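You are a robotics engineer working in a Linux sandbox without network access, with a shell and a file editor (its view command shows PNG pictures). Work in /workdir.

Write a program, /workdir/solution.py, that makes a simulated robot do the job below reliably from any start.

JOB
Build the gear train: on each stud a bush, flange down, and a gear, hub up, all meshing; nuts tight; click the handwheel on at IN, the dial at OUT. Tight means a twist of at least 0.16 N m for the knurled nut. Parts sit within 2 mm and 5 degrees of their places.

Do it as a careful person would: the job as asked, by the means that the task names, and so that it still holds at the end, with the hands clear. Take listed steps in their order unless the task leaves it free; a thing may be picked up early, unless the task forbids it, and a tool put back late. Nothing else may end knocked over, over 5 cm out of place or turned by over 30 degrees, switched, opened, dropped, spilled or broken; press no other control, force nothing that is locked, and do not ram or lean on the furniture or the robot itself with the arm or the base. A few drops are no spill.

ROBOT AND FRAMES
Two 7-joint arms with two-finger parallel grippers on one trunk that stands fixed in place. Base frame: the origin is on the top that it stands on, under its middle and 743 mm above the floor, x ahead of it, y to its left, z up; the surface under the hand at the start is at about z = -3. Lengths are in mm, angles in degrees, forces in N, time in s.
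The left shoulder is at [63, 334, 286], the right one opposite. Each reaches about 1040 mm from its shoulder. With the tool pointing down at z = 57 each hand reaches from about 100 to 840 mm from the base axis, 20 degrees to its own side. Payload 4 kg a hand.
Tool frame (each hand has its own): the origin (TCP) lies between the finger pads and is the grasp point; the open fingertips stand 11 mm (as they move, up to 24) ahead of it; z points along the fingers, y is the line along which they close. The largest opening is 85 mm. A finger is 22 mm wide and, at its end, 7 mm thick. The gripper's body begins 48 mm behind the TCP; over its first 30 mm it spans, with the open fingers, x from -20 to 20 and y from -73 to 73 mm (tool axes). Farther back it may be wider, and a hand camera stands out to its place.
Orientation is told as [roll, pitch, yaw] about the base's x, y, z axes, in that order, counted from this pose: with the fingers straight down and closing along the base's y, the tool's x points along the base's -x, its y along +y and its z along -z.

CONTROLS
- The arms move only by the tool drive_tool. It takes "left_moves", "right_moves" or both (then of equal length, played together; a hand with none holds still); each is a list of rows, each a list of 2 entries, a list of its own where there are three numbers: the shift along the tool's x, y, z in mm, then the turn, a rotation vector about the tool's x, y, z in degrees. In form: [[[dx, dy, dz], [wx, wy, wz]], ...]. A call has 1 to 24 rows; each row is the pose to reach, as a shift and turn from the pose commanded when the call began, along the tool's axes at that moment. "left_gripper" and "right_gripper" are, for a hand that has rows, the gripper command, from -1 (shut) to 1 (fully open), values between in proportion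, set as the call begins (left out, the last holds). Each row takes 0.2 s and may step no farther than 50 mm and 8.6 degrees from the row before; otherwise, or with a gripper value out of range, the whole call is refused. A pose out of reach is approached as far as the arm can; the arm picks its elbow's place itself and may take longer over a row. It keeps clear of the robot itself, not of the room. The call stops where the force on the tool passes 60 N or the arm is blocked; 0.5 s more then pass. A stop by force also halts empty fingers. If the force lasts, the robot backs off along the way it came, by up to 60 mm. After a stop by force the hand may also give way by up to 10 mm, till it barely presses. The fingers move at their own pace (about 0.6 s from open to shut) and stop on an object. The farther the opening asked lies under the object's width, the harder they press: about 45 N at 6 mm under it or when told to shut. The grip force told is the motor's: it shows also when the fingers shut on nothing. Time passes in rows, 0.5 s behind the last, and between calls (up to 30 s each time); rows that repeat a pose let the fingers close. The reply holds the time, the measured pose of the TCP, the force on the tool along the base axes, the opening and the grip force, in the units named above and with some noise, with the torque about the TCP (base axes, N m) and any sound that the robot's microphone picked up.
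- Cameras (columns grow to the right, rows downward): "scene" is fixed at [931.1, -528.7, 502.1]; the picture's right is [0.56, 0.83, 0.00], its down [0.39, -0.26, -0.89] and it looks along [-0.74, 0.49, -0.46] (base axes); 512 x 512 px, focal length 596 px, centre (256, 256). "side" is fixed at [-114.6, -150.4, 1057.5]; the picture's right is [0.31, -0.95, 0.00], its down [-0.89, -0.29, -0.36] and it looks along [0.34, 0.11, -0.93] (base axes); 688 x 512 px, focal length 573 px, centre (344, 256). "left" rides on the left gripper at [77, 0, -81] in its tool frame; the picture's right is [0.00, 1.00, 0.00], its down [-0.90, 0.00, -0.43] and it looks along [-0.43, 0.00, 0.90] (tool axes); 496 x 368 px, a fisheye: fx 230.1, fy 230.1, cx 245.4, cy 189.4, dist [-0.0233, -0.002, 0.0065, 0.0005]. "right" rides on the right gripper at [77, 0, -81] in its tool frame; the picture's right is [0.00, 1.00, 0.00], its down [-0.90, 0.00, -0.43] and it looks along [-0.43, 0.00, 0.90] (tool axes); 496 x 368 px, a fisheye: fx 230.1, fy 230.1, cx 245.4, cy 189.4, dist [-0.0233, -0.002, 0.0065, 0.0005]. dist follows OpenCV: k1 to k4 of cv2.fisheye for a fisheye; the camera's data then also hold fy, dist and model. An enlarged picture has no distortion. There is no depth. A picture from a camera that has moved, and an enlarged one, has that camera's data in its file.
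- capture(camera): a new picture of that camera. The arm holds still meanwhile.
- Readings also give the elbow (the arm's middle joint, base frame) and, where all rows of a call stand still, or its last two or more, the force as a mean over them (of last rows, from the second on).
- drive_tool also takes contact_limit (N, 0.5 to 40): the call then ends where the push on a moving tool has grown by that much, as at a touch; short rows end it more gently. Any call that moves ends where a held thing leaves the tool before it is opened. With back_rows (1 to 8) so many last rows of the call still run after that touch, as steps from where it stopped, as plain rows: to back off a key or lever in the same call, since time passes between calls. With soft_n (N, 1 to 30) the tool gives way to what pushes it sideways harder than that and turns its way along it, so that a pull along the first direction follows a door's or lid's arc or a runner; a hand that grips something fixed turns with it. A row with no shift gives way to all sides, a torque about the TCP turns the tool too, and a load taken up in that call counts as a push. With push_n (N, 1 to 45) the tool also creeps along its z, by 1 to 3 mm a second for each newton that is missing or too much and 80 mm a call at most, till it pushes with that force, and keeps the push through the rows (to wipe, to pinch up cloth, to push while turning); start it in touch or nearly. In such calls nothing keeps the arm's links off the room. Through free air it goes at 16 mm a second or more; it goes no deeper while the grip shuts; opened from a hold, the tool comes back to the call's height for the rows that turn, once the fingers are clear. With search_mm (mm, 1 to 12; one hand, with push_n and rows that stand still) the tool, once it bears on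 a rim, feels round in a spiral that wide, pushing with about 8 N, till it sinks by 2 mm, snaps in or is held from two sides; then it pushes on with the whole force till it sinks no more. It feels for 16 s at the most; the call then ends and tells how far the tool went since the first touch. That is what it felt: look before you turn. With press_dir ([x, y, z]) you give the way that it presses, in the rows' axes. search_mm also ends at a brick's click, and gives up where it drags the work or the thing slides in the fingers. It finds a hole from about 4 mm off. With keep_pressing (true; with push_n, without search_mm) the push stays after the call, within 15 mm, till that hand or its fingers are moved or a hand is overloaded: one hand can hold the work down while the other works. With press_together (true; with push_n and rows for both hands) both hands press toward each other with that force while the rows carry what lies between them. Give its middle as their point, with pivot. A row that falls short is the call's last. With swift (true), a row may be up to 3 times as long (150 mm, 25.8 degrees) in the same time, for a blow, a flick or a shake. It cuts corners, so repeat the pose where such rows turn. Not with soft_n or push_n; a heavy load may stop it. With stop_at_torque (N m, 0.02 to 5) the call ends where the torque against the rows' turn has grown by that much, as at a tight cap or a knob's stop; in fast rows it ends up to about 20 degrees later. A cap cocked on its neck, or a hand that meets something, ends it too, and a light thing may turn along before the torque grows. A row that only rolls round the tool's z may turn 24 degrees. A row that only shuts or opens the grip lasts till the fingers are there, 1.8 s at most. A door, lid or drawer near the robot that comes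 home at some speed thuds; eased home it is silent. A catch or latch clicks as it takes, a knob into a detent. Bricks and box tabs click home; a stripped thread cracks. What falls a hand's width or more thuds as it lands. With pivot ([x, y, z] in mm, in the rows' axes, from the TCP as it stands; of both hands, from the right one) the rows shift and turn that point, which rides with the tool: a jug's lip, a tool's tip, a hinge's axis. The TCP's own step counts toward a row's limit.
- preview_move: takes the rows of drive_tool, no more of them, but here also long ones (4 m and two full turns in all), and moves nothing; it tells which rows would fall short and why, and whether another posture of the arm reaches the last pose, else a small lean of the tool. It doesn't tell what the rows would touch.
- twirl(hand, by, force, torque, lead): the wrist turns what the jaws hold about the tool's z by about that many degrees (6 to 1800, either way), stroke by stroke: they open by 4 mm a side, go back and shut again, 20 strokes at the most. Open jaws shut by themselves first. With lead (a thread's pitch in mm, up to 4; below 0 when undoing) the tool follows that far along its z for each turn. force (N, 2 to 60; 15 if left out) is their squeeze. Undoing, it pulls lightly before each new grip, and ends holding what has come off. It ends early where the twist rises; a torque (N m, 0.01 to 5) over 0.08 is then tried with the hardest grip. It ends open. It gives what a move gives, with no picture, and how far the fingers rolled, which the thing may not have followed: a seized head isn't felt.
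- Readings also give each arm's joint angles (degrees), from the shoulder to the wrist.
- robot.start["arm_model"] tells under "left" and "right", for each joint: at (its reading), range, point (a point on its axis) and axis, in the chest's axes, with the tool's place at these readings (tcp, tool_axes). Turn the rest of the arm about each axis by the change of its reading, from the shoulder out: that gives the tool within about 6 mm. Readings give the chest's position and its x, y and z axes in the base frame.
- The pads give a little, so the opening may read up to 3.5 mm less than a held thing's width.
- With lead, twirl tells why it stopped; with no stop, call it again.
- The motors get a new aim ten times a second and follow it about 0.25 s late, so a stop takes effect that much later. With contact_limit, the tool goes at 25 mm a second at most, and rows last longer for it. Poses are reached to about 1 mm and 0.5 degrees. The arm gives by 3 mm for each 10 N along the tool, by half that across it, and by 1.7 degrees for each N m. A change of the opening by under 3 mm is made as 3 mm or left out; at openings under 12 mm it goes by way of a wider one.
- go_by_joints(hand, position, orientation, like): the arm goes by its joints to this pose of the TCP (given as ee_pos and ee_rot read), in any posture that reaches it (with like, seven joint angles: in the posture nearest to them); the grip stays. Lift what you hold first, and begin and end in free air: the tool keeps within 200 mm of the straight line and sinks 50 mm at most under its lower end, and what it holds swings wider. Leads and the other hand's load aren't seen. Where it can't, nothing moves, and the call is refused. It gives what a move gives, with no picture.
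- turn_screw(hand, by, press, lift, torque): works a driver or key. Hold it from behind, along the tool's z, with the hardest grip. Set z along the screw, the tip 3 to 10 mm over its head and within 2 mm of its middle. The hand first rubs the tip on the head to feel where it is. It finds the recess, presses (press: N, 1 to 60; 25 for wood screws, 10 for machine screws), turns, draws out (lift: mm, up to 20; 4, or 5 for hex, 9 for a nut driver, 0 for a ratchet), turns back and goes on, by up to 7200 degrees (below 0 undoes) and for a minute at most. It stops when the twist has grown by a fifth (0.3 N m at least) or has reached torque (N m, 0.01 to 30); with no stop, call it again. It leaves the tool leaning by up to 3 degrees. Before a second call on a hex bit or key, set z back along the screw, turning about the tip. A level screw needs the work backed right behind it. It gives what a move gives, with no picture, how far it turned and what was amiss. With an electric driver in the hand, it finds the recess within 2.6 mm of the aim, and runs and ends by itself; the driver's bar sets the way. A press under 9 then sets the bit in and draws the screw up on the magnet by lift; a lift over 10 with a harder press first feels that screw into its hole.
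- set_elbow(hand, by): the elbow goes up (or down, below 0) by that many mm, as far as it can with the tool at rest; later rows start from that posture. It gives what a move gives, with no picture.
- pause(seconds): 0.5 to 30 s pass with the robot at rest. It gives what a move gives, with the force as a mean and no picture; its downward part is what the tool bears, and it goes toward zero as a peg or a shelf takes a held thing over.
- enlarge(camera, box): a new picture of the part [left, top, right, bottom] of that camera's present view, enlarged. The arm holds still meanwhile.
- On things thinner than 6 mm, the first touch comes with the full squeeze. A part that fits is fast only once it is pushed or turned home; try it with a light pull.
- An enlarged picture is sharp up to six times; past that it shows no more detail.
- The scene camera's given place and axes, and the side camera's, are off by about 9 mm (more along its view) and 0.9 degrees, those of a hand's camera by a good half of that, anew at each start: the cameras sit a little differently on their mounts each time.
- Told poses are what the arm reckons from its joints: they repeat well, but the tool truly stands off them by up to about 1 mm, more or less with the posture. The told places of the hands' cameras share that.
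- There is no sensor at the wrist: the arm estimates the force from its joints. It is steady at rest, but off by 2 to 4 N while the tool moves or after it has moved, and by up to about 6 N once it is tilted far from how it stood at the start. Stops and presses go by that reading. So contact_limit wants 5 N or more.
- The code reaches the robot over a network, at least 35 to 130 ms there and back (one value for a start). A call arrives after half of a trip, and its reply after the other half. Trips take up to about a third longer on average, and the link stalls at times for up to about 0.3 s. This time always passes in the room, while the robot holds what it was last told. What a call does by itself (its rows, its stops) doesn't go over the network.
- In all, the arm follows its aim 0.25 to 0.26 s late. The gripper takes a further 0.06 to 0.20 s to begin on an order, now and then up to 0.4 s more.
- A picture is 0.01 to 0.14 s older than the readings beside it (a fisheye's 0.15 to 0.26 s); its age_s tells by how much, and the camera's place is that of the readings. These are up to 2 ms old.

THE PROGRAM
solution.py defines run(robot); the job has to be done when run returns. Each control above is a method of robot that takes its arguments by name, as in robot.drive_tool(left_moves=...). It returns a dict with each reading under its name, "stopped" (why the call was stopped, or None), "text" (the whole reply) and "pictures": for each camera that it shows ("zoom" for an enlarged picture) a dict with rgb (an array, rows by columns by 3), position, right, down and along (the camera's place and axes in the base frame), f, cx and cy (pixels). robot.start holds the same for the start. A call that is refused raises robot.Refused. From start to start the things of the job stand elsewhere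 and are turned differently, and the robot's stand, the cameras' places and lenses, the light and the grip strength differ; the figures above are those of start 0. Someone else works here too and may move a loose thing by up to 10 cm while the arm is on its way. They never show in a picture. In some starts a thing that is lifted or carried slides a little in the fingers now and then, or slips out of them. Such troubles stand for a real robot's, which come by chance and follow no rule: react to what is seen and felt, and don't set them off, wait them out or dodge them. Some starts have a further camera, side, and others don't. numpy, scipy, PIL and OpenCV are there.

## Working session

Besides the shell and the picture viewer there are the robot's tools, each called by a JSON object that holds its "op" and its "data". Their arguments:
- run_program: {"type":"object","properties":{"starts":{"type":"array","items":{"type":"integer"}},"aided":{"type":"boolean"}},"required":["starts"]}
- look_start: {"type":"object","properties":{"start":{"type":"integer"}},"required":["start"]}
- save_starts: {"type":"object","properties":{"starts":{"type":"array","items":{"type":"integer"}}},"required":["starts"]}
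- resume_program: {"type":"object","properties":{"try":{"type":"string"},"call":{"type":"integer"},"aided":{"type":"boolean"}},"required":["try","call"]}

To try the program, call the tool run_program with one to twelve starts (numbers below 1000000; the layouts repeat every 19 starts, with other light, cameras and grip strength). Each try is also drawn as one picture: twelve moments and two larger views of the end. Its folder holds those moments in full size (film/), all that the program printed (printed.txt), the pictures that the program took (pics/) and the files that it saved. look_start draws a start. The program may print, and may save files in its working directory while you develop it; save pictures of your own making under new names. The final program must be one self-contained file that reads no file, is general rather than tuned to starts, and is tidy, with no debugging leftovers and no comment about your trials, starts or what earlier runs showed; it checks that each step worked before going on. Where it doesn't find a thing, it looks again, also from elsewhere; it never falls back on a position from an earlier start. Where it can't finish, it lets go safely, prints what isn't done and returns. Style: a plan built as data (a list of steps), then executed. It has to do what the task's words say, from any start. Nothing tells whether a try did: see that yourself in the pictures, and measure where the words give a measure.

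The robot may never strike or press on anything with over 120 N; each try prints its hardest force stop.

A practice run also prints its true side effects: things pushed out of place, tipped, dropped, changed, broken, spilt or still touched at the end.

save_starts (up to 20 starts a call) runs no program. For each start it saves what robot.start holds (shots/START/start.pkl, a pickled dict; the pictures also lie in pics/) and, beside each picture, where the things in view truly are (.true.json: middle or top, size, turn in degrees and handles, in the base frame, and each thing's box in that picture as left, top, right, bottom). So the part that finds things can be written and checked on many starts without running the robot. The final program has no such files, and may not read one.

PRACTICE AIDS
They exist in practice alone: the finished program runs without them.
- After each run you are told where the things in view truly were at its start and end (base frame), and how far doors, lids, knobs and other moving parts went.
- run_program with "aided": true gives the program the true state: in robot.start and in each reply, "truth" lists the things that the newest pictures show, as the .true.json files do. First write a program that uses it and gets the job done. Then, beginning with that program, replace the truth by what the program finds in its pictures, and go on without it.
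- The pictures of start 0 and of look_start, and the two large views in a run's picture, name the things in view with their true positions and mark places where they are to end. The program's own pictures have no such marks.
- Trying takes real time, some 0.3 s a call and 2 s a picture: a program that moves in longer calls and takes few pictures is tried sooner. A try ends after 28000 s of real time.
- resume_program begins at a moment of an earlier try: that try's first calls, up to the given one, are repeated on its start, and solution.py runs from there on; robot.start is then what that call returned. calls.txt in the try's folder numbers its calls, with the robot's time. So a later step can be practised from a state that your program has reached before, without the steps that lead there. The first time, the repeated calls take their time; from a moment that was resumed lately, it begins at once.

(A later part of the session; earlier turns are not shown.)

View /workdir/v/m.png

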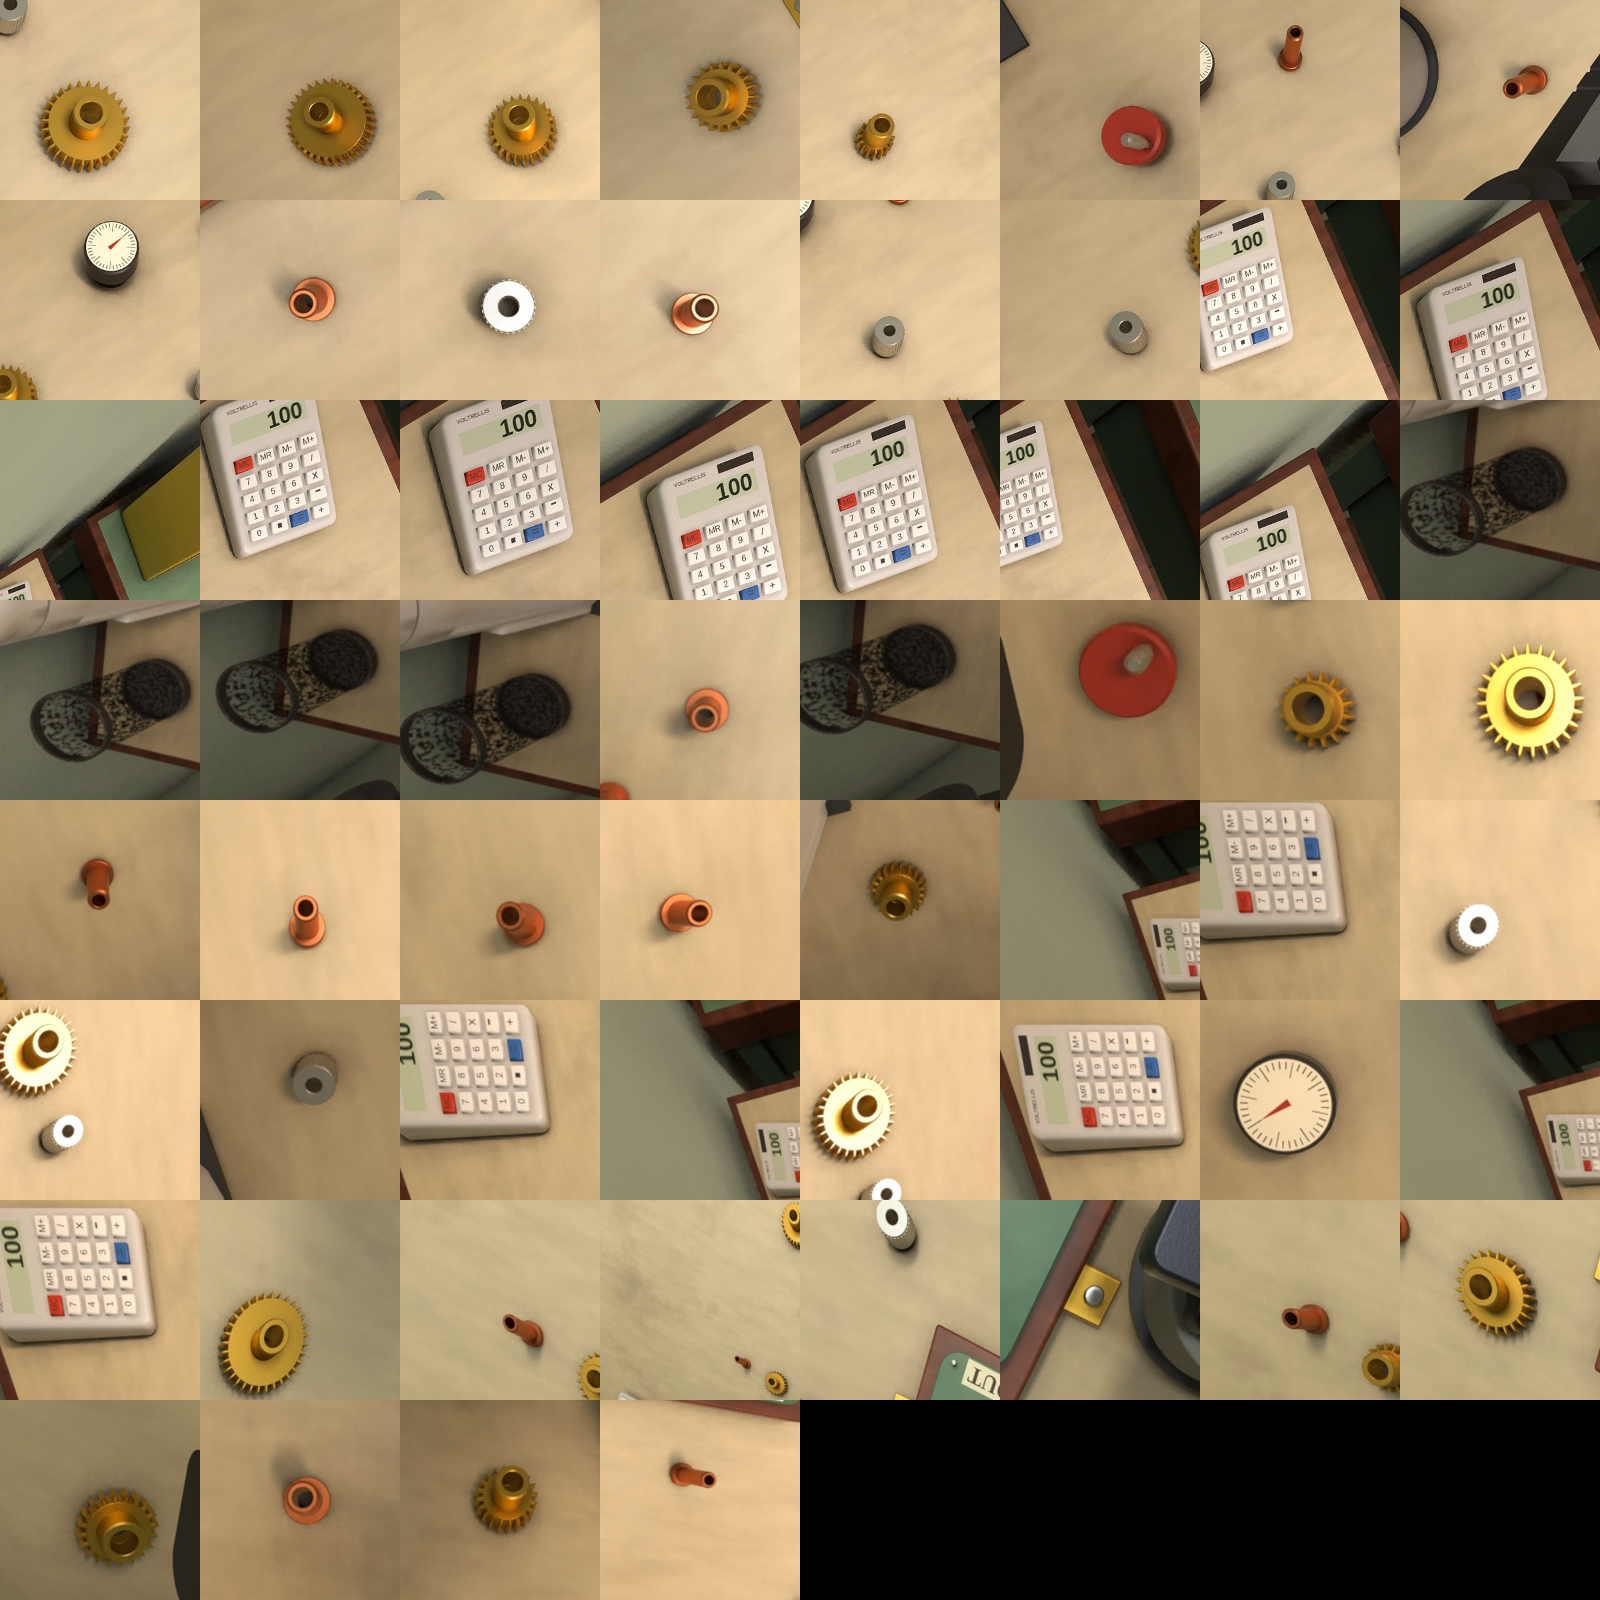

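```bash
cd /workdir && cat build.sh && wc -l src/* && cat src/a_head.py src/a2_parts.py src/b_arm.py src/c_room.py
```

```text
#!/bin/bash
cd /workdir/src
cat a_head.py a2_parts.py b_arm.py c_room.py d_view.py e_board.py f_fit.py g_cell.py h_see.py "$@" y_dev.py > ../solution.py
cp ../solution.py ../lib_t.py
   42 src/a2_parts.py
   64 src/a_head.py
  131 src/b_arm.py
  100 src/c_room.py
   59 src/d_view.py
   26 src/e_board.py
  101 src/f_fit.py
  268 src/g_cell.py
  224 src/h_see.py
   54 src/x_exp1.py
   15 src/x_exp2.py
   32 src/y_dev.py
 1116 total
"""Builds the gear train: bushes, gears, knurled nuts, handwheel and dial.

Lengths are in mm, angles in degrees, places in the base frame unless told otherwise.
"""
import itertools
from dataclasses import dataclass, field

import cv2
import numpy as np
from scipy import ndimage
from scipy.optimize import least_squares
from scipy.spatial.transform import Rotation

UP = np.array([0.0, 0.0, 1.0])
POINTING_DOWN = np.diag([-1.0, 1.0, -1.0])


class Trouble(Exception):
    """A step did not work out this time."""


# ---------------------------------------------------------------- geometry

def unit(v):
    return v / (np.linalg.norm(v, axis=-1, keepdims=True) + 1e-12)


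def turn(vector):
    return Rotation.from_rotvec(vector, degrees=True).as_matrix()


def turn_vector(matrix):
    return Rotation.from_matrix(matrix).as_rotvec(degrees=True)


def apply(matrices, vectors):
    return (matrices @ np.asarray(vectors, float)[..., None])[..., 0]


def tool_axes(yaw, lean=0.0):
    """Tool axes for a yaw, and a lean about the closing line that lifts the camera's side."""
    yaw, lean = np.broadcast_arrays(np.asarray(yaw, float), np.asarray(lean, float))
    return turn(yaw[..., None] * UP) @ turn(lean[..., None] * [0, 1, 0]) @ POINTING_DOWN


def heading(angle):
    angle = np.radians(angle)
    return np.stack([np.cos(angle), np.sin(angle), np.zeros_like(angle)], -1)


def bearing(v):
    return np.degrees(np.arctan2(v[..., 1], v[..., 0]))


def apart(a, b):
    """Distance as seen from above."""
    return np.linalg.norm(np.asarray(a)[..., :2] - np.asarray(b)[..., :2], axis=-1)


def combinations(*choices):
    """Every combination of the choices, as one flat array for each of them."""
    return [grid.ravel() for grid in np.meshgrid(*choices, indexing="ij")]


# ---------------------------------------------------------------- the kit

@dataclass(frozen=True)
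class Shape:
    """A round part, measured along its axis from its foot."""
    name: str
    rings: tuple            # (radius, height) of its circular edges
    drums: tuple            # (radius, from, to) of its cylinders; the first is the one to grip
    radius: float = 0.0
    height: float = 0.0
    grip_height: float = 0.0    # the fingertips stay this far above the foot
    teeth: int = 0

    @property
    def width(self):
        return 2 * self.drums[0][0]


def gear(name, teeth):
    """With teeth of module 2, the pitch radius equals their number."""
    return Shape(f"{name} gear", ((7.45, 20.4), (12.1, 19.8), (11.2, 21), (teeth - 2.7, 8.7)),
                 ((12.1, 9, 19.8), (teeth - 2.7, 7, 8.7)), teeth + 1.5, 21, 11, teeth)


GEARS = [gear(name, teeth) for name, teeth in
         [("smallest", 16), ("small", 20), ("medium", 24), ("large", 28), ("largest", 32)]]
BUSH = Shape("bush", ((4.3, 24), (6.2, 24.5), (7, 23.2), (10.4, 2.8)),
             ((7, 3, 23.2), (10.4, 0, 2.8)), 10.5, 24.5, 8)
NUT = Shape("nut", ((4.4, 15.7), (11.1, 16), (11.5, 0.8)), ((11.5, 0.8, 15),), 11.5, 16, 4)
DIAL = Shape("dial", ((20.2, 20), (22, 18.6), (22, 8.5)), ((22, 8.5, 18.6), (15, 0, 8.5)), 22, 20, 5)
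HANDWHEEL = Shape("handwheel", ((24.9, 17.8), (23, 19.8), (24.9, 10.5)),
                  ((24.9, 10.5, 17.8), (15, 0, 10.5)), 25, 43, 5)
KIT = [BUSH] * 5 + GEARS + [NUT] * 3 + [HANDWHEEL, DIAL]

PLATE_HALF, PLINTH_HALF, PLATE_HEIGHT = np.array([130, 55]), np.array([144, 69]), 22.0
LABELS = [((-90, -43), (16, 10)), ((0, -47), (41, 6)), ((91, -43), (22, 10))]
PLAIN_STUD = Shape("stud", ((2.9, 26), (4, 24.4)), ((4, 20, 24.4),), 4, 26)
THREADED_STUD = Shape("stud", ((3.1, 38.6), (4, 36.9)), ((4, 30, 36.9),), 4, 38.6)
STUDS = [PLAIN_STUD] + [THREADED_STUD] * 3 + [PLAIN_STUD]    # from IN to OUT
BENCH_HALF = np.array([636, 395])


# ---------------------------------------------------------------- arm model

# Spheres that cover a stretched arm: joints before it, sideways, height over the shoulder, radius.
ARM_SPHERES = np.array([
    (0, 0, -250, 56), (0, 0, -200, 56), (0, 0, -150, 54), (0, 0, -100, 54), (1, -14, -50, 56),
    (1, -22, 0, 56), (2, 34, 0, 56), (2, 42, 65, 52), (2, 28, 130, 54), (2, 12, 185, 54),
    (3, 12, 240, 54), (3, 28, 295, 54), (3, 42, 355, 52), (3, 34, 421, 56), (4, -24, 421, 56),
    (4, -32, 480, 48), (4, -20, 535, 46), (4, -4, 585, 44), (5, 0, 635, 44), (5, 16, 685, 44),
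    (5, 24, 735, 46), (6, -26, 735, 46), (6, -18, 785, 44), (6, 0, 830, 44)], float)
COLUMN = 6      # so many of them stand over the arm's foot
FOREARM = 17    # from this one on they can meet that column
# Spheres that cover the gripper's body and the cameras, in the tool frame.
HAND_SPHERES = np.array([
    (0, 0, -175, 46), (0, 0, -140, 45), (0, 0, -108, 43), (0, -18, -68, 24), (0, 18, -68, 24),
    (52, -26, -160, 27), (52, 26, -160, 27), (84, 0, -96, 27), (-40, 0, -115, 24)], float)


def fingertip(opening):
    """How far the fingertips stand ahead of the TCP."""
    return float(np.interp(opening, [0, 15, 30, 45, 60, 72, 85],
                           [24.3, 24.0, 23.0, 21.2, 18.3, 15.2, 11.0]))


def finger_spheres(opening):
    tip, y = fingertip(opening), opening / 2
    one = np.array([
        (-7, y + 3.5, tip - 4, 5), (7, y + 3.5, tip - 4, 5), (0, y + 3.5, tip - 20, 11.5),
        (0, y + 10, tip - 42, 16), (0, 30 + 0.55 * y, tip - 64, 20), (0, 46, -80, 22)])
    return np.vstack([one, one * [1, -1, 1, 1]])


class Arm:
    """Kinematics of one arm, for whole batches of postures at a time."""

    def __init__(self, name, model, chest):
        self.name = name
        self.low, self.high = np.array(model["range"]).T
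        points = np.vstack([model["point"], model["tcp"]]) + chest
        axes = unit(np.vstack([model["axis"], model["tool_axes"]]))
        for j, angle in enumerate(model["at"]):
            back = turn(-angle * axes[j])
            points[j + 1:] = (points[j + 1:] - points[j]) @ back.T + points[j]
            axes[j + 1:] = axes[j + 1:] @ back.T
        self.points, self.tcp = points[:7], points[7]
        self.axes, self.hand = axes[:7], Rotation.from_matrix(axes[7:].T).as_matrix()
        self.shoulder = np.r_[points[0, :2], points[1, 2]]
        self.lengths = np.diff(points[[1, 3, 5, 7], 2])
        side = np.sign(self.shoulder[1])
        self.body = self.shoulder + ARM_SPHERES[:, :3] * [0, side, 1]

    def links(self, q):
        """Turn and shift of the foot and each link, away from the stretched arm."""
        q = np.atleast_2d(q)
        turns, shifts = [np.tile(np.eye(3), (len(q), 1, 1))], [np.zeros((len(q), 3))]
        for j in range(7):
            step = turn(q[:, j, None] * self.axes[j])
            shifts.append(shifts[-1] + apply(turns[-1], self.points[j] - step @ self.points[j]))
            turns.append(turns[-1] @ step)
        return np.stack(turns, 1), np.stack(shifts, 1)

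    def tool(self, q):
        turns, shifts = self.links(q)
        return turns[:, 7] @ self.tcp + shifts[:, 7], turns[:, 7] @ self.hand

    def spheres(self, q, opening, load=None):
        """Centres and radii of the spheres that cover the arm and, if given, its load."""
        turns, shifts = self.links(q)
        link = ARM_SPHERES[:, 0].astype(int)
        hand = np.vstack([HAND_SPHERES, finger_spheres(opening)] + ([] if load is None else [load]))
        stretched = hand[:, :3] @ self.hand.T + self.tcp
        centres = [apply(turns[:, link], self.body) + shifts[:, link],
                   stretched @ turns[:, 7].transpose(0, 2, 1) + shifts[:, 7:]]
        return np.concatenate(centres, 1), np.r_[ARM_SPHERES[:, 3], hand[:, 3]]

    def slack(self, q):
        """How far the nearest joint is from its stop."""
        return np.minimum(q - self.low, self.high - q).min(-1)

    def follow(self, q, places, axes, rounds=5):
        """The postures next to q that give these tool poses, and which of them do."""
        q = np.array(q, float, ndmin=2)
        for _ in range(rounds):
            turns, shifts = self.links(q)
            tcp = turns[:, 7] @ self.tcp + shifts[:, 7]
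            twist = turn_vector(axes @ (turns[:, 7] @ self.hand).transpose(0, 2, 1))
            miss = np.hstack([places - tcp, 300 * np.radians(twist)])
            spin = apply(turns[:, :7], self.axes)
            lever = tcp[:, None] - apply(turns[:, :7], self.points) - shifts[:, :7]
            rates = np.concatenate([np.cross(spin, lever), 300 * spin], 2)
            normal = rates.transpose(0, 2, 1) @ rates + 30 * np.eye(6)
            q += np.clip(np.degrees(rates @ np.linalg.solve(normal, miss[..., None]))[..., 0], -25, 25)
        return q, (np.linalg.norm(miss, axis=1) < 1) & (self.slack(q) > 2)

    def postures(self, places, axes, swivels=(0, -25, 25, -50, 50, -75, 75)):
        """All kinds of postures for a batch of tool poses, and the pose that each one serves."""
        upper, fore, hand = self.lengths
        reach = places - hand * axes[:, :, 2] - self.shoulder
        span = np.linalg.norm(reach, axis=1)
        index, swivel = combinations(np.flatnonzero((span > 240) & (span < upper + fore - 3)),
                                     np.radians(swivels))
        if not len(index):
            return np.zeros((0, 7)), index
        reach, span = reach[index], span[index, None]
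        along = reach / span
        level = unit(np.cross(along, UP))
        out = np.cos(swivel)[:, None] * np.cross(level, along) + np.sin(swivel)[:, None] * level
        cosine = (upper ** 2 + span ** 2 - fore ** 2) / (2 * upper * span)
        first = cosine * along + np.sqrt(1 - cosine ** 2) * out
        second = unit(reach - upper * first)
        hinge = unit(np.cross(first, second))
        bend = np.degrees(np.arccos(np.sum(first * second, 1, keepdims=True)))
        forearm = np.stack([np.cross(hinge, second), hinge, second], 1)
        shoulders = self.ball_joint(np.stack([np.cross(hinge, first), hinge, first], 2))
        wrists = self.ball_joint(forearm @ axes[index] @ self.hand.T)
        q = np.vstack([np.hstack([s, bend, w]) for s in shoulders for w in wrists])
        q, index = q * np.sign(self.axes.sum(1)), np.tile(index, 4)
        keep = self.slack(q) > 0
        if not keep.any():
            return q[keep], index[keep]
        q, good = self.follow(q[keep], places[index[keep]], axes[index[keep]], 4)
        return q[good], index[keep][good]

    @staticmethod
    def ball_joint(m):
        """Both sets of z, y, z angles that make up these turns."""
        a = np.arctan2(m[:, 1, 2], m[:, 0, 2])
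        rest = np.cos(a)[:, None] * m[:, 1] - np.sin(a)[:, None] * m[:, 0]
        one = np.degrees([a, np.arccos(np.clip(m[:, 2, 2], -1, 1)), np.arctan2(rest[:, 0], rest[:, 1])]).T
        return one, (one * [1, -1, 1] + [0, 180, 0]) % 360 - 180


# ---------------------------------------------------------------- obstacles and paths

@dataclass
class Solid:
    """A box whose edges along its third axis are rounded; fully rounded, it is a cylinder."""
    centre: tuple
    half: tuple
    rounding: float = 0.0
    axes: np.ndarray = field(default_factory=lambda: np.eye(3))

    def distance(self, points):
        over = np.abs((points - self.centre) @ self.axes) - self.half
        flat = self.corner(over[..., 0] + self.rounding, over[..., 1] + self.rounding)
        return self.corner(flat - self.rounding, over[..., 2])

    @staticmethod
    def corner(a, b):
        return np.hypot(np.maximum(a, 0), np.maximum(b, 0)) + np.minimum(np.maximum(a, b), 0)


# The robot's mast (foot, neck, plate, boss, pole, head) and the plates under its arms.
TRUNK = [Solid((0, 0, 20), (53, 53, 30), 53), Solid((0, 0, 65), (40, 40, 22), 40),
         Solid((-18, 0, 98), (97, 34, 16), 12), Solid((-76, 0, 104), (39, 39, 22), 39),
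         Solid((-78, 0, 420), (20, 20, 325), 20, turn([0, -14.2, 0])),
         Solid((-135, 0, 790), (70, 75, 100), 20),
         Solid((60, 330, -3), (52, 52, 6)), Solid((60, -330, -3), (52, 52, 6))]
MAST_SPHERES = np.array([(0, 0, 20, 60), (0, 0, 65, 45), (-135, 0, 790, 110)]
                        + [(x, 0, 100, 40) for x in (-78, -40, 0, 30, 55)]
                        + [(-0.253 * z, 0, 112 + z, 22) for z in range(0, 620, 20)])


def sphere_gaps(centres, radii, others, other_radii):
    """For each posture of a batch, the least gap between two sets of spheres."""
    squares = (np.sum(centres ** 2, -1)[..., None] + np.sum(others ** 2, -1)[..., None, :]
               - 2 * centres @ np.swapaxes(others, -1, -2))
    return (np.sqrt(np.maximum(squares, 0)) - radii[:, None] - other_radii).min((-2, -1))


def between(a, b, step=2.5):
    return np.linspace(a, b, int(np.abs(b - a).max() / step) + 2)


def find_path(arm, start, goal, gaps, rng, wanted=25.0):
    """Joint waypoints from start to goal along which gaps(postures) stays wide enough."""
    ends = np.array([start, goal])
    at_ends = gaps(ends)

    def free(q):
        away = np.linalg.norm(q[:, None] - ends, axis=-1)
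        return gaps(q) > np.minimum((at_ends - 2 + 0.25 * away).min(1), wanted)

    def grow(tree, aim):
        nodes, parents = tree
        near = int(np.argmin(np.linalg.norm(np.array(nodes) - aim, axis=1)))
        steps = between(nodes[near], aim)[1:]
        clear = free(steps)
        count = len(steps) if clear.all() else int(np.argmin(clear) * 0.8)
        if count:
            nodes.append(steps[count - 1])
            parents.append(near)
        return count > 0, clear.all()

    def branch(tree):
        chain = [len(tree[0]) - 1]
        while chain[-1]:
            chain.append(tree[1][chain[-1]])
        return [tree[0][i] for i in chain]

    if free(between(start, goal)).all():
        return [start, goal]
    trees = ([start], [0]), ([goal], [0])
    for attempt in range(700):
        own, other = trees[attempt % 2], trees[1 - attempt % 2]
        aim = start + rng.random(7) * (goal - start) + rng.normal(0, 12 + attempt / 10, 7)
        if grow(own, np.clip(aim, arm.low + 5, arm.high - 5))[0] and grow(other, own[0][-1])[1]:
            break
    else:
        return None
    path = branch(trees[0])[::-1] + branch(trees[1])[1:]
    for _ in range(60):
        i, j = np.sort(rng.integers(0, len(path) - 1, 2))
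        a, b = (path[k] + rng.random() * (path[k + 1] - path[k]) for k in (i, j))
        if i < j and free(between(a, b)).all():
            path = path[:i + 1] + [a, b] + path[j + 1:]
    short = [0]
    while short[-1] < len(path) - 1:
        short.append(next(j for j in range(len(path) - 1, short[-1], -1)
                          if j == short[-1] + 1 or free(between(path[short[-1]], path[j])).all()))
    return [path[i] for i in short]


def gentle_legs(arm, a, b):
    """Splits a joint move till the tool neither swings wide nor sinks on any leg."""
    places = arm.tool(np.linspace(a, b, 15))[0]
    swing = np.linalg.norm(places - np.linspace(places[0], places[-1], 15), axis=1).max()
    if swing < 170 and places[:, 2].min() > places[[0, -1], 2].min() - 35:
        return [b]
    return gentle_legs(arm, a, (a + b) / 2) + gentle_legs(arm, (a + b) / 2, b)
```

```bash
cd /workdir && cat src/d_view.py src/e_board.py src/f_fit.py
```

```text
# ---------------------------------------------------------------- pictures

class View:
    """A picture and its camera. The mount is a shift and a turn that correct the told place."""

    def __init__(self, picture, mount=None):
        self.rgb = np.asarray(picture["rgb"], np.float32)
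        self.size = np.array(self.rgb.shape[1::-1])
        self.f = np.array([picture["f"], picture.get("fy", picture["f"])])
        self.centre = np.array([picture["cx"], picture["cy"]])
        self.lens = np.r_[1, picture["dist"]][::-1] if picture.get("model") == "fisheye" else None
        told = np.column_stack([picture["right"], picture["down"], picture["along"]])
        self.told = np.array(picture["position"], float), Rotation.from_matrix(told).as_matrix()
        self.remount(np.zeros(6) if mount is None else mount)

    def remount(self, mount):
        self.place = self.told[0] + self.told[1] @ mount[:3]
        self.axes = self.told[1] @ turn(mount[3:6])
        return self

    def pixels(self, points):
        local = (np.asarray(points, float) - self.place) @ self.axes
        if self.lens is None:
            return self.centre + self.f * local[..., :2] / np.maximum(local[..., 2:], 1e-3)
        angle = np.arctan2(np.hypot(local[..., :1], local[..., 1:2]), local[..., 2:])
        return self.centre + self.f * unit(local[..., :2]) * angle * np.polyval(self.lens, angle ** 2)

    def shows(self, points, border=0):
        pixels = self.pixels(points)
        inside = ((pixels >= border) & (pixels < self.size - 1 - border)).all(-1)
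        return inside & (unit(points - self.place) @ self.axes[:, 2] > 0.5)

    def colours(self, points):
        return sample(self.rgb, self.pixels(points))


def sample(image, pixels):
    """The image's values at an array of pixel places."""
    flat = np.asarray(pixels, np.float32).reshape(-1, np.atleast_2d(pixels).shape[-2], 2)
    values = cv2.remap(image, flat, None, cv2.INTER_LINEAR, borderMode=cv2.BORDER_REPLICATE)
    return values.reshape(pixels.shape[:-1] + image.shape[2:])


def level_grid(centre, reach, step):
    """Points on a level square about the centre; x grows along a row, y along a column."""
    line = np.arange(-round(reach / step), round(reach / step) + 1) * step
    x, y = np.meshgrid(line, line)
    return np.asarray(centre, float) + np.dstack([x, y, np.zeros_like(x)])


def tint(rgb, a, b):
    """How much colour channel a outweighs channel b, from -1 to 1."""
    return (rgb[..., a] - rgb[..., b]) / (rgb[..., a] + rgb[..., b] + 10)


def peak(values):
    return np.unravel_index(np.argmax(values), values.shape)


# ---------------------------------------------------------------- finding the board

def board_pattern(yaw, step):
    """How green and how bright the board is, seen from above, with IN to OUT along the yaw."""
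    xy = (level_grid([0, 0, 0], 185, step) @ turn(yaw * UP))[..., :2]
    plate, plinth, around = ((np.abs(xy) < half).all(-1)
                             for half in (PLATE_HALF, PLINTH_HALF, PLINTH_HALF + 20))
    labels = np.any([(np.abs(xy - middle) < half).all(-1) for middle, half in LABELS], 0)
    green = np.select([labels, plate, plinth, around], [0, 1, -1, -0.7])
    bright = 4 * (labels - plate * labels.sum() / plate.sum())
    return np.float32(np.dstack([green, bright]) / np.abs(green).sum())


def board_scores(view, grid, seen, yaws):
    """How well the board fits the picture for each yaw and each point of the grid."""
    rgb = view.colours(grid)
    green, light = tint(rgb, 1, 0), np.log(rgb.sum(-1) + 10)
    lit = seen & (light >= np.percentile(light[seen], 60))
    marks = np.dstack([np.tanh((green - np.median(green[lit]) - 0.09) / 0.04),
                       np.clip(2 * (light - np.median(light[lit])) + 0.7, -1, 1)])
    marks = np.float32(marks * seen[..., None])
    step = apart(grid[0, 0], grid[0, 1])
    return np.array([sum(cv2.filter2D(marks[..., i], -1, pattern[..., i], borderType=cv2.BORDER_CONSTANT)
                         for i in range(2)) for pattern in (board_pattern(yaw, step) for yaw in yaws)])


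# ---------------------------------------------------------------- fitting round shapes

def outline(shape, foot, axis, eye, count=72):
    """Points on the shape's edges that show from the eye, from its foot, and their directions."""
    sight = eye - foot
    across = unit(np.cross(axis, sight + [1e-3, 2e-3, 0]))
    angles = np.linspace(0, 2 * np.pi, count, endpoint=False)[:, None]
    spokes = np.cos(angles) * across + np.sin(angles) * np.cross(axis, across)
    points = [radius * spokes + height * axis for radius, height in shape.rings]
    directions = [np.cross(axis, spokes)] * len(points)
    slant = np.linalg.norm(np.cross(axis, unit(sight)))
    for (radius, low, high), side in itertools.product(shape.drums, (-1, 1)):
        heights = np.linspace(low, high, int((high - low) * slant * count / (6 * radius)) + 2)[1:-1]
        points.append(side * radius * across + heights[:, None] * axis)
        directions.append(np.tile(axis, (len(heights), 1)))
    points, directions = np.vstack(points), np.vstack(directions)
    rays = points[:, None] + unit(sight - points)[:, None] * np.geomspace(0.7, 45, 24)[:, None]
    height, radial = rays @ axis, np.linalg.norm(np.cross(rays, axis), axis=-1)
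    shown = np.ones(len(points), bool)
    for radius, low, high in shape.drums:
        shown &= ~((radial < radius - 0.02) & (height > low) & (height < high)).any(1)
    return points[shown], directions[shown]


def in_picture(view, points, directions):
    """Pixel places of edge points and the normals of the edges there."""
    pixels = view.pixels(points)
    along = unit(view.pixels(points + 0.1 * directions) - pixels)
    return pixels, along[:, ::-1] * [1, -1]


def magnification(view, place):
    """Pixels to the mm at a place, along the picture's less stretched direction."""
    across = unit(np.cross(place - view.place, view.axes[:, 2] + [1e-3, 0, 0]))
    return float(np.linalg.norm(view.pixels(place + across) - view.pixels(place)))


def slopes(view, blur):
    """Products of the colour gradients (xx, yy, xy); a step to twice the light gives about 0.5."""
    image = cv2.GaussianBlur(np.log(view.rgb + 25), (0, 0), blur)
    gx, gy = (cv2.Sobel(image, cv2.CV_32F, *order) * (2.5 * blur / 8) for order in ((1, 0), (0, 1)))
    return np.dstack([(gx * gx).mean(2), (gy * gy).mean(2), (gx * gy).mean(2)]).astype(np.float32)


def across_edge(products, normals):
    x, y = normals[..., 0], normals[..., 1]
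    return products[..., 0] * x * x + products[..., 1] * y * y + 2 * products[..., 2] * x * y


def agreement(products, normals):
    """1 where a clear edge runs as expected, -1 where it runs across, 0 where there is none."""
    total = products[..., 0] + products[..., 1]
    return (2 * across_edge(products, normals) - total) / (total + 0.07 ** 2)


def match(view, shape, foot, reach, axis=UP):
    """The level shift within the reach at which the shape fits best: its foot and its score."""
    scale = magnification(view, foot)
    step = max(0.3, 1 / scale, reach / 45)
    products = slopes(view, max(1.0, 0.8 * step * scale))
    points, directions = outline(shape, foot, axis, view.place, 40)
    pixels, normals = in_picture(view, foot + points, directions)
    grid = level_grid(foot, reach, step)
    middle = points.mean(0)
    shifts = view.pixels(grid + middle) - view.pixels(foot + middle)
    scores = agreement(sample(products, pixels + shifts[:, :, None]), normals).mean(-1)
    best = peak(scores * view.shows(grid + middle))
    return grid[best], float(scores[best])


def refine(view, shape, foot, axis=UP, sink=0.01, tilt=0.01):
    """Pulls the outline onto the edges next to it; the foot's height and the axis may give by
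    about sink and tilt. Returns foot, axis and the share of the outline that lies on edges."""
    scale = magnification(view, foot)
    products = slopes(view, max(1.0, 0.13 * scale))
    pivot = shape.rings[0][1] * axis
    spread = np.array([5, 5, sink, tilt, tilt, tilt])
    change = np.zeros(6)

    def moved(points, by):
        return foot + by[:3] + pivot + (points - pivot) @ turn(by[3:]).T

    points, directions = outline(shape, foot, axis, view.place)
    for reach in (0.8, 0.5, 0.35):
        pixels, normals = in_picture(view, moved(points, change), directions @ turn(change[3:]).T)
        offsets = np.linspace(-1, 1, 41) * max(reach * scale, 2)
        strips = sample(products, pixels[:, None] + offsets[:, None] * normals[:, None])
        strength = ndimage.gaussian_filter1d(across_edge(strips, normals[:, None]), 2, axis=1)
        best = strength.argmax(1)
        trust = agreement(strips[np.arange(len(best)), best], normals).clip(0) * (best % 40 > 0)
        edges = pixels + offsets[best, None] * normals

        def misses(by):
            return np.sum((view.pixels(moved(points, by)) - edges) * normals, 1) / scale

        change = least_squares(lambda by: np.r_[trust * misses(by) / 0.12, np.tile(by / spread, 9) / 3],
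                               change, loss="soft_l1", x_scale=np.minimum(spread, 1)).x
    share = np.mean((trust > 0.25) & (np.abs(misses(change)) < max(0.25, 1 / scale)))
    return moved(np.zeros(3), change), turn(change[3:]) @ axis, float(share)
```

```bash
cd /workdir && cat src/g_cell.py
```

```text
# ---------------------------------------------------------------- the robot in its room

@dataclass(eq=False)
class Part:
    shape: Shape
    foot: np.ndarray
    axis: np.ndarray = field(default_factory=UP.copy)
    stud: int = None        # where it is fitted

    def solids(self):
        shape = self.shape
        if self.axis[2] < 0.95:
            size = np.hypot(shape.radius, shape.height / 2)
            return [Solid(self.foot + self.axis * shape.height / 2, (size,) * 3, size)]
        tiers = [(shape.width / 2, shape.height), (shape.radius, shape.drums[0][1])]
        return [Solid(self.foot + UP * top / 2, (r, r, top / 2), r) for r, top in tiers]


@dataclass
class Way:
    """A way in for one hand: tool poses and postures, from free air to the work."""
    cost: float
    hand: "Hand"
    index: int
    places: np.ndarray
    axes: np.ndarray
    postures: np.ndarray


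class Hand:
    """One arm with its gripper and camera."""

    def __init__(self, name, robot, readings):
        self.name, self.robot, self.readings = name, robot, readings
        self.arm = Arm(name, readings["arm_model"][name], readings["chest position"])
        self.aim = self.pose()
        self.lens = View(readings["pictures"][name])
        self.eye = self.aim[1].T @ (self.lens.place - self.aim[0]), self.aim[1].T @ self.lens.axes
        self.mount = np.zeros(6)
        self.studs = None       # their feet, as this arm reckons places
        self.load = None        # the held part, in the tool frame
        self.settled = True

    def reading(self, what):
        return np.array(self.readings[f"{self.name}_{what}"], float)

    def joints(self):
        return self.reading("joint angles")

    def width(self):
        return float(self.reading("width"))

    def pose(self):
        axes = Rotation.from_euler("xyz", self.reading("ee_rot"), degrees=True).as_matrix()
        return self.reading("ee_pos"), axes @ POINTING_DOWN

    def spheres(self, q=None, opening=None):
        load = None
        if self.load:
            shape = self.load.shape
            load = [np.r_[self.load.foot + self.load.axis * shape.drums[0][2] * 0.6, shape.radius + 2]]
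        return self.arm.spheres(self.joints() if q is None else q, opening or self.width(), load)

    def act(self, control, **arguments):
        """Runs a control that moves the arm and notes where it has ended."""
        try:
            reply = getattr(self.robot, control)(**arguments)
        except self.robot.Refused as refusal:
            raise Trouble(f"{control} was refused: {refusal}") from refusal
        self.readings.update(reply)
        self.aim, self.settled = self.pose(), False
        return reply

    def swing(self, q):
        (place,), (axes,) = self.arm.tool(q)
        angles = Rotation.from_matrix(axes @ POINTING_DOWN).as_euler("xyz", degrees=True)
        reply = self.act("go_by_joints", hand=self.name, position=place.tolist(),
                         orientation=angles.tolist(), like=q.tolist())
        if reply["stopped"]:
            raise Trouble(reply["stopped"])
        self.aim = place, axes

    def rows(self, place, axes, step):
        shift, twist = (place - self.aim[0]) @ self.aim[1], turn_vector(self.aim[1].T @ axes)
        count = min(int(max(np.linalg.norm(shift) / step, np.linalg.norm(twist) / 7)) + 1, 24)
        return [[(shift * k / count).tolist(), (twist * k / count).tolist()] for k in range(1, count + 1)]

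    def glide(self, place, axes=None, step=25, opening=None, **manner):
        """Moves the tool in a straight line."""
        axes = self.aim[1] if axes is None else axes
        manner[f"{self.name}_moves"] = self.rows(place, axes, step)
        if opening is not None:
            manner[f"{self.name}_gripper"] = float(np.clip(opening / 42.5 - 1, -1, 1))
        reply = self.act("drive_tool", **manner)
        if not reply["stopped"] and "push_n" not in manner and np.linalg.norm(self.aim[0] - place) < 4:
            self.aim = place, axes
        return reply

    def can_glide(self, places, axes):
        rows = [self.rows(place, turned, np.inf)[-1] for place, turned in zip(places, axes)]
        return "fall short" not in self.robot.preview_move(**{f"{self.name}_moves": rows})["text"]

    def grip(self, opening):
        return self.glide(self.aim[0], opening=opening)

    def settle(self):
        if not self.settled:
            self.readings.update(self.robot.pause(seconds=0.5))
            self.settled = True

    def outlook(self, place, axes):
        """The camera as it stands with the tool at this pose."""
        self.lens.told = place + axes @ self.eye[0], axes @ self.eye[1]
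        return self.lens.remount(self.mount)

    def look(self):
        self.settle()
        return View(self.robot.capture(camera=self.name)["pictures"][self.name], self.mount)

    def close_up(self, place, reach):
        """An enlarged picture of what lies within the reach of a place."""
        self.settle()
        lens = self.outlook(*self.pose())
        if not lens.shows(place):
            raise Trouble("the place to look at is out of the camera's view")
        half = int(np.clip(reach * lens.f[0] / np.linalg.norm(place - lens.place), 36, 180))
        u, v = np.clip(lens.pixels(place), half, lens.size - half).astype(int).tolist()
        reply = self.robot.enlarge(camera=self.name, box=[u - half, v - half, u + half, v + half])
        return View(reply["pictures"]["zoom"], self.mount)


class Cell:
    """What is known of the bench and the things on it, and safe travel among them."""

    CRUISE = 85     # on their travels the arms stay this far above the bench, plus a margin

    def __init__(self, robot):
        self.robot = robot
        readings = dict(robot.start)
        self.hands = [Hand(name, robot, readings) for name in ("left", "right")]
        self.middle, self.yaw = None, None      # of the bench top, where the board is fixed
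        self.parts = []
        self.clutter = []
        self.train = None                       # the gear for each stud
        self.rng = np.random.default_rng(0)

    def other(self, hand):
        return self.hands[hand is self.hands[0]]

    def on_bench(self, points):
        """Places in the bench's frame: x from IN to OUT, y toward the wall behind it."""
        return (points - self.middle) @ turn(self.yaw * UP)

    def bench_solid(self, centre, half):
        axes = turn(self.yaw * UP)
        return Solid(self.middle + axes @ centre, half, 0, axes)

    def board(self):
        return self.bench_solid([0, 0, 0], np.r_[PLINTH_HALF, PLATE_HEIGHT])

    def gaps(self, hand, q, opening=None, things=None, alone=False):
        """The least gap to anything for each posture. Given the things on the bench to keep clear
        of, the hand may go low; if alone, the other arm is taken to make way."""
        centres, radii = hand.spheres(q, opening)
        others, other_radii = self.other(hand).spheres()
        count = COLUMN if alone else None
        wrist = len(ARM_SPHERES) - 1
        gaps = [sphere_gaps(centres[:, FOREARM:], radii[FOREARM:], centres[:, :COLUMN], radii[:COLUMN]),
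                sphere_gaps(centres[:, wrist:], radii[wrist:], centres[:, COLUMN:14], radii[COLUMN:14])]
        centres, radii = centres[:, COLUMN:], radii[COLUMN:]
        gaps.append(sphere_gaps(centres, radii, others[:, :count], other_radii[:count]))
        local = self.on_bench(centres)
        room = [BENCH_HALF[1] + 30 - local[..., 1], BENCH_HALF[0] + 110 + local[..., 0],
                self.bench_solid([1250, 0, 0], (500, 600, 250)).distance(centres)]
        room += [solid.distance(centres) for solid in TRUNK]
        gaps.append((np.min(room, 0) - radii).min(1))
        heights = local[..., 2] - radii
        if things is None:
            return np.min(gaps + [heights.min(1) - self.CRUISE], 0)
        low = slice(wrist - COLUMN, -1 if hand.load else None)
        gaps += [heights[:, :low.start].min(1) - 45, (heights + 50 * (radii < 15))[:, low].min(1)]
        gaps += [2 * (solid.distance(centres[:, low]) - radii[low]).min(1) for solid in things]
        return np.min(gaps, 0)

    def things_near(self, place, skip=()):
        parts = [part for part in self.parts if part not in skip and apart(part.foot, place) < 260]
        return [self.board()] + [solid for part in parts for solid in part.solids()]

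    def ways(self, hand, places, axes, costs, opening=None, things=None):
        """The clear ones among candidate rows of tool poses, each in its best postures."""
        axes = np.broadcast_to(axes if axes.ndim == 4 else axes[:, None], places.shape + (3,))
        q, index = hand.arm.postures(places[:, -1], axes[:, -1])
        postures, gaps = np.zeros((len(q), 0, 7)), np.full(len(q), 60.0)
        for k in reversed(range(places.shape[1])):
            if not len(q):
                return []
            q, good = hand.arm.follow(q, places[index, k], axes[index, k])
            gaps = np.minimum(gaps, self.gaps(hand, q, opening, things if k else None, alone=True))
            keep = good & (gaps > 2)
            q, index, gaps = q[keep], index[keep], gaps[keep]
            postures = np.concatenate([q[:, None], postures[keep]], 1)
        costs = (np.broadcast_to(costs, len(places))[index] + 900 / (gaps + 3)
                 + 300 / hand.arm.slack(postures).min(1) + np.abs(postures[:, -1, 1]) / 8
                 + np.linalg.norm(q - hand.joints(), axis=1) / 10)
        return [Way(costs[i], hand, index[i], places[index[i]], axes[index[i]], postures[i])
                for i in np.argsort(costs)[:60]]

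    def hidden(self, view, points, hand=None, q=None, margin=0.0):
        """Which points the robot hides from a camera, with one arm in posture q if given."""
        bodies = [each.spheres(q if each is hand else None) for each in self.hands]
        centres = np.vstack([body[0][0] for body in bodies] + [MAST_SPHERES[:, :3]]) - view.place
        radii = np.concatenate([body[1] for body in bodies] + [MAST_SPHERES[:, 3]])
        ranges = np.linalg.norm(centres, axis=1)
        ahead = ranges > radii + 8
        along = unit(points - view.place) @ centres[ahead].T
        reach = np.linalg.norm(points - view.place, axis=-1, keepdims=True)
        nearest = np.clip(along, 0, reach)
        misses = ranges[ahead] ** 2 - 2 * nearest * along + nearest ** 2
        return (misses < (radii + margin * ranges)[ahead] ** 2).any(-1)

    def travel(self, hand, goal):
        """Takes the arm to a posture, if there is a path."""
        path = find_path(hand.arm, hand.joints(), goal, lambda q: self.gaps(hand, q), self.rng)
        for a, b in itertools.pairwise(path or []):
            for q in gentle_legs(hand.arm, a, b):
                hand.swing(q)
        return path is not None

    def make_room(self, hand, postures, wanted=70):
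        """Parks the other arm if it stands too near these postures or the path to them."""
        idle = self.other(hand)
        centres, radii = hand.spheres(np.vstack([postures, between(hand.joints(), postures[0], 15)]))
        radii = np.tile(radii, (len(centres), 1))
        radii[len(postures):] -= 40

        def room(q):
            return sphere_gaps(*idle.spheres(q), centres.reshape(1, -1, 3), radii.ravel())

        if room(idle.joints())[0] > wanted:
            return
        q = np.column_stack(combinations(np.arange(-165, 166, 15), [-25, 0, 25], [0], [45, 90, 120],
                                         [0], [0], [idle.joints()[6]])).astype(float)
        q[:, 5] = np.minimum(180 - q[:, 1] - q[:, 3], 110)
        q = q[self.gaps(idle, q) > 15]
        costs = np.linalg.norm(q - idle.joints(), axis=1) / 5 - np.minimum(room(q), 250)
        costs -= np.minimum(apart(idle.arm.tool(q)[0], self.middle), 600) / 4
        for i in np.argsort(costs)[:4]:
            if self.travel(idle, q[i]):
                return

    def enter(self, ways, what):
        """Travels to the start of the best way that the robot can follow, and returns it."""
        tried = []
        for way in sorted(ways, key=lambda way: way.cost):
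            hand = way.hand
            if len(tried) == 8:
                break
            if any(old.hand is hand and np.abs(old.postures - way.postures).max() < 20 for old in tried):
                continue
            tried.append(way)
            self.make_room(hand, way.postures)
            if self.gaps(hand, way.postures, things=[]).min() < 0 or not self.travel(hand, way.postures[0]):
                continue
            if len(way.places) == 1 or hand.can_glide(way.places[1:], way.axes[1:]):
                return way
        raise Trouble(f"no clear way to {what}")
```

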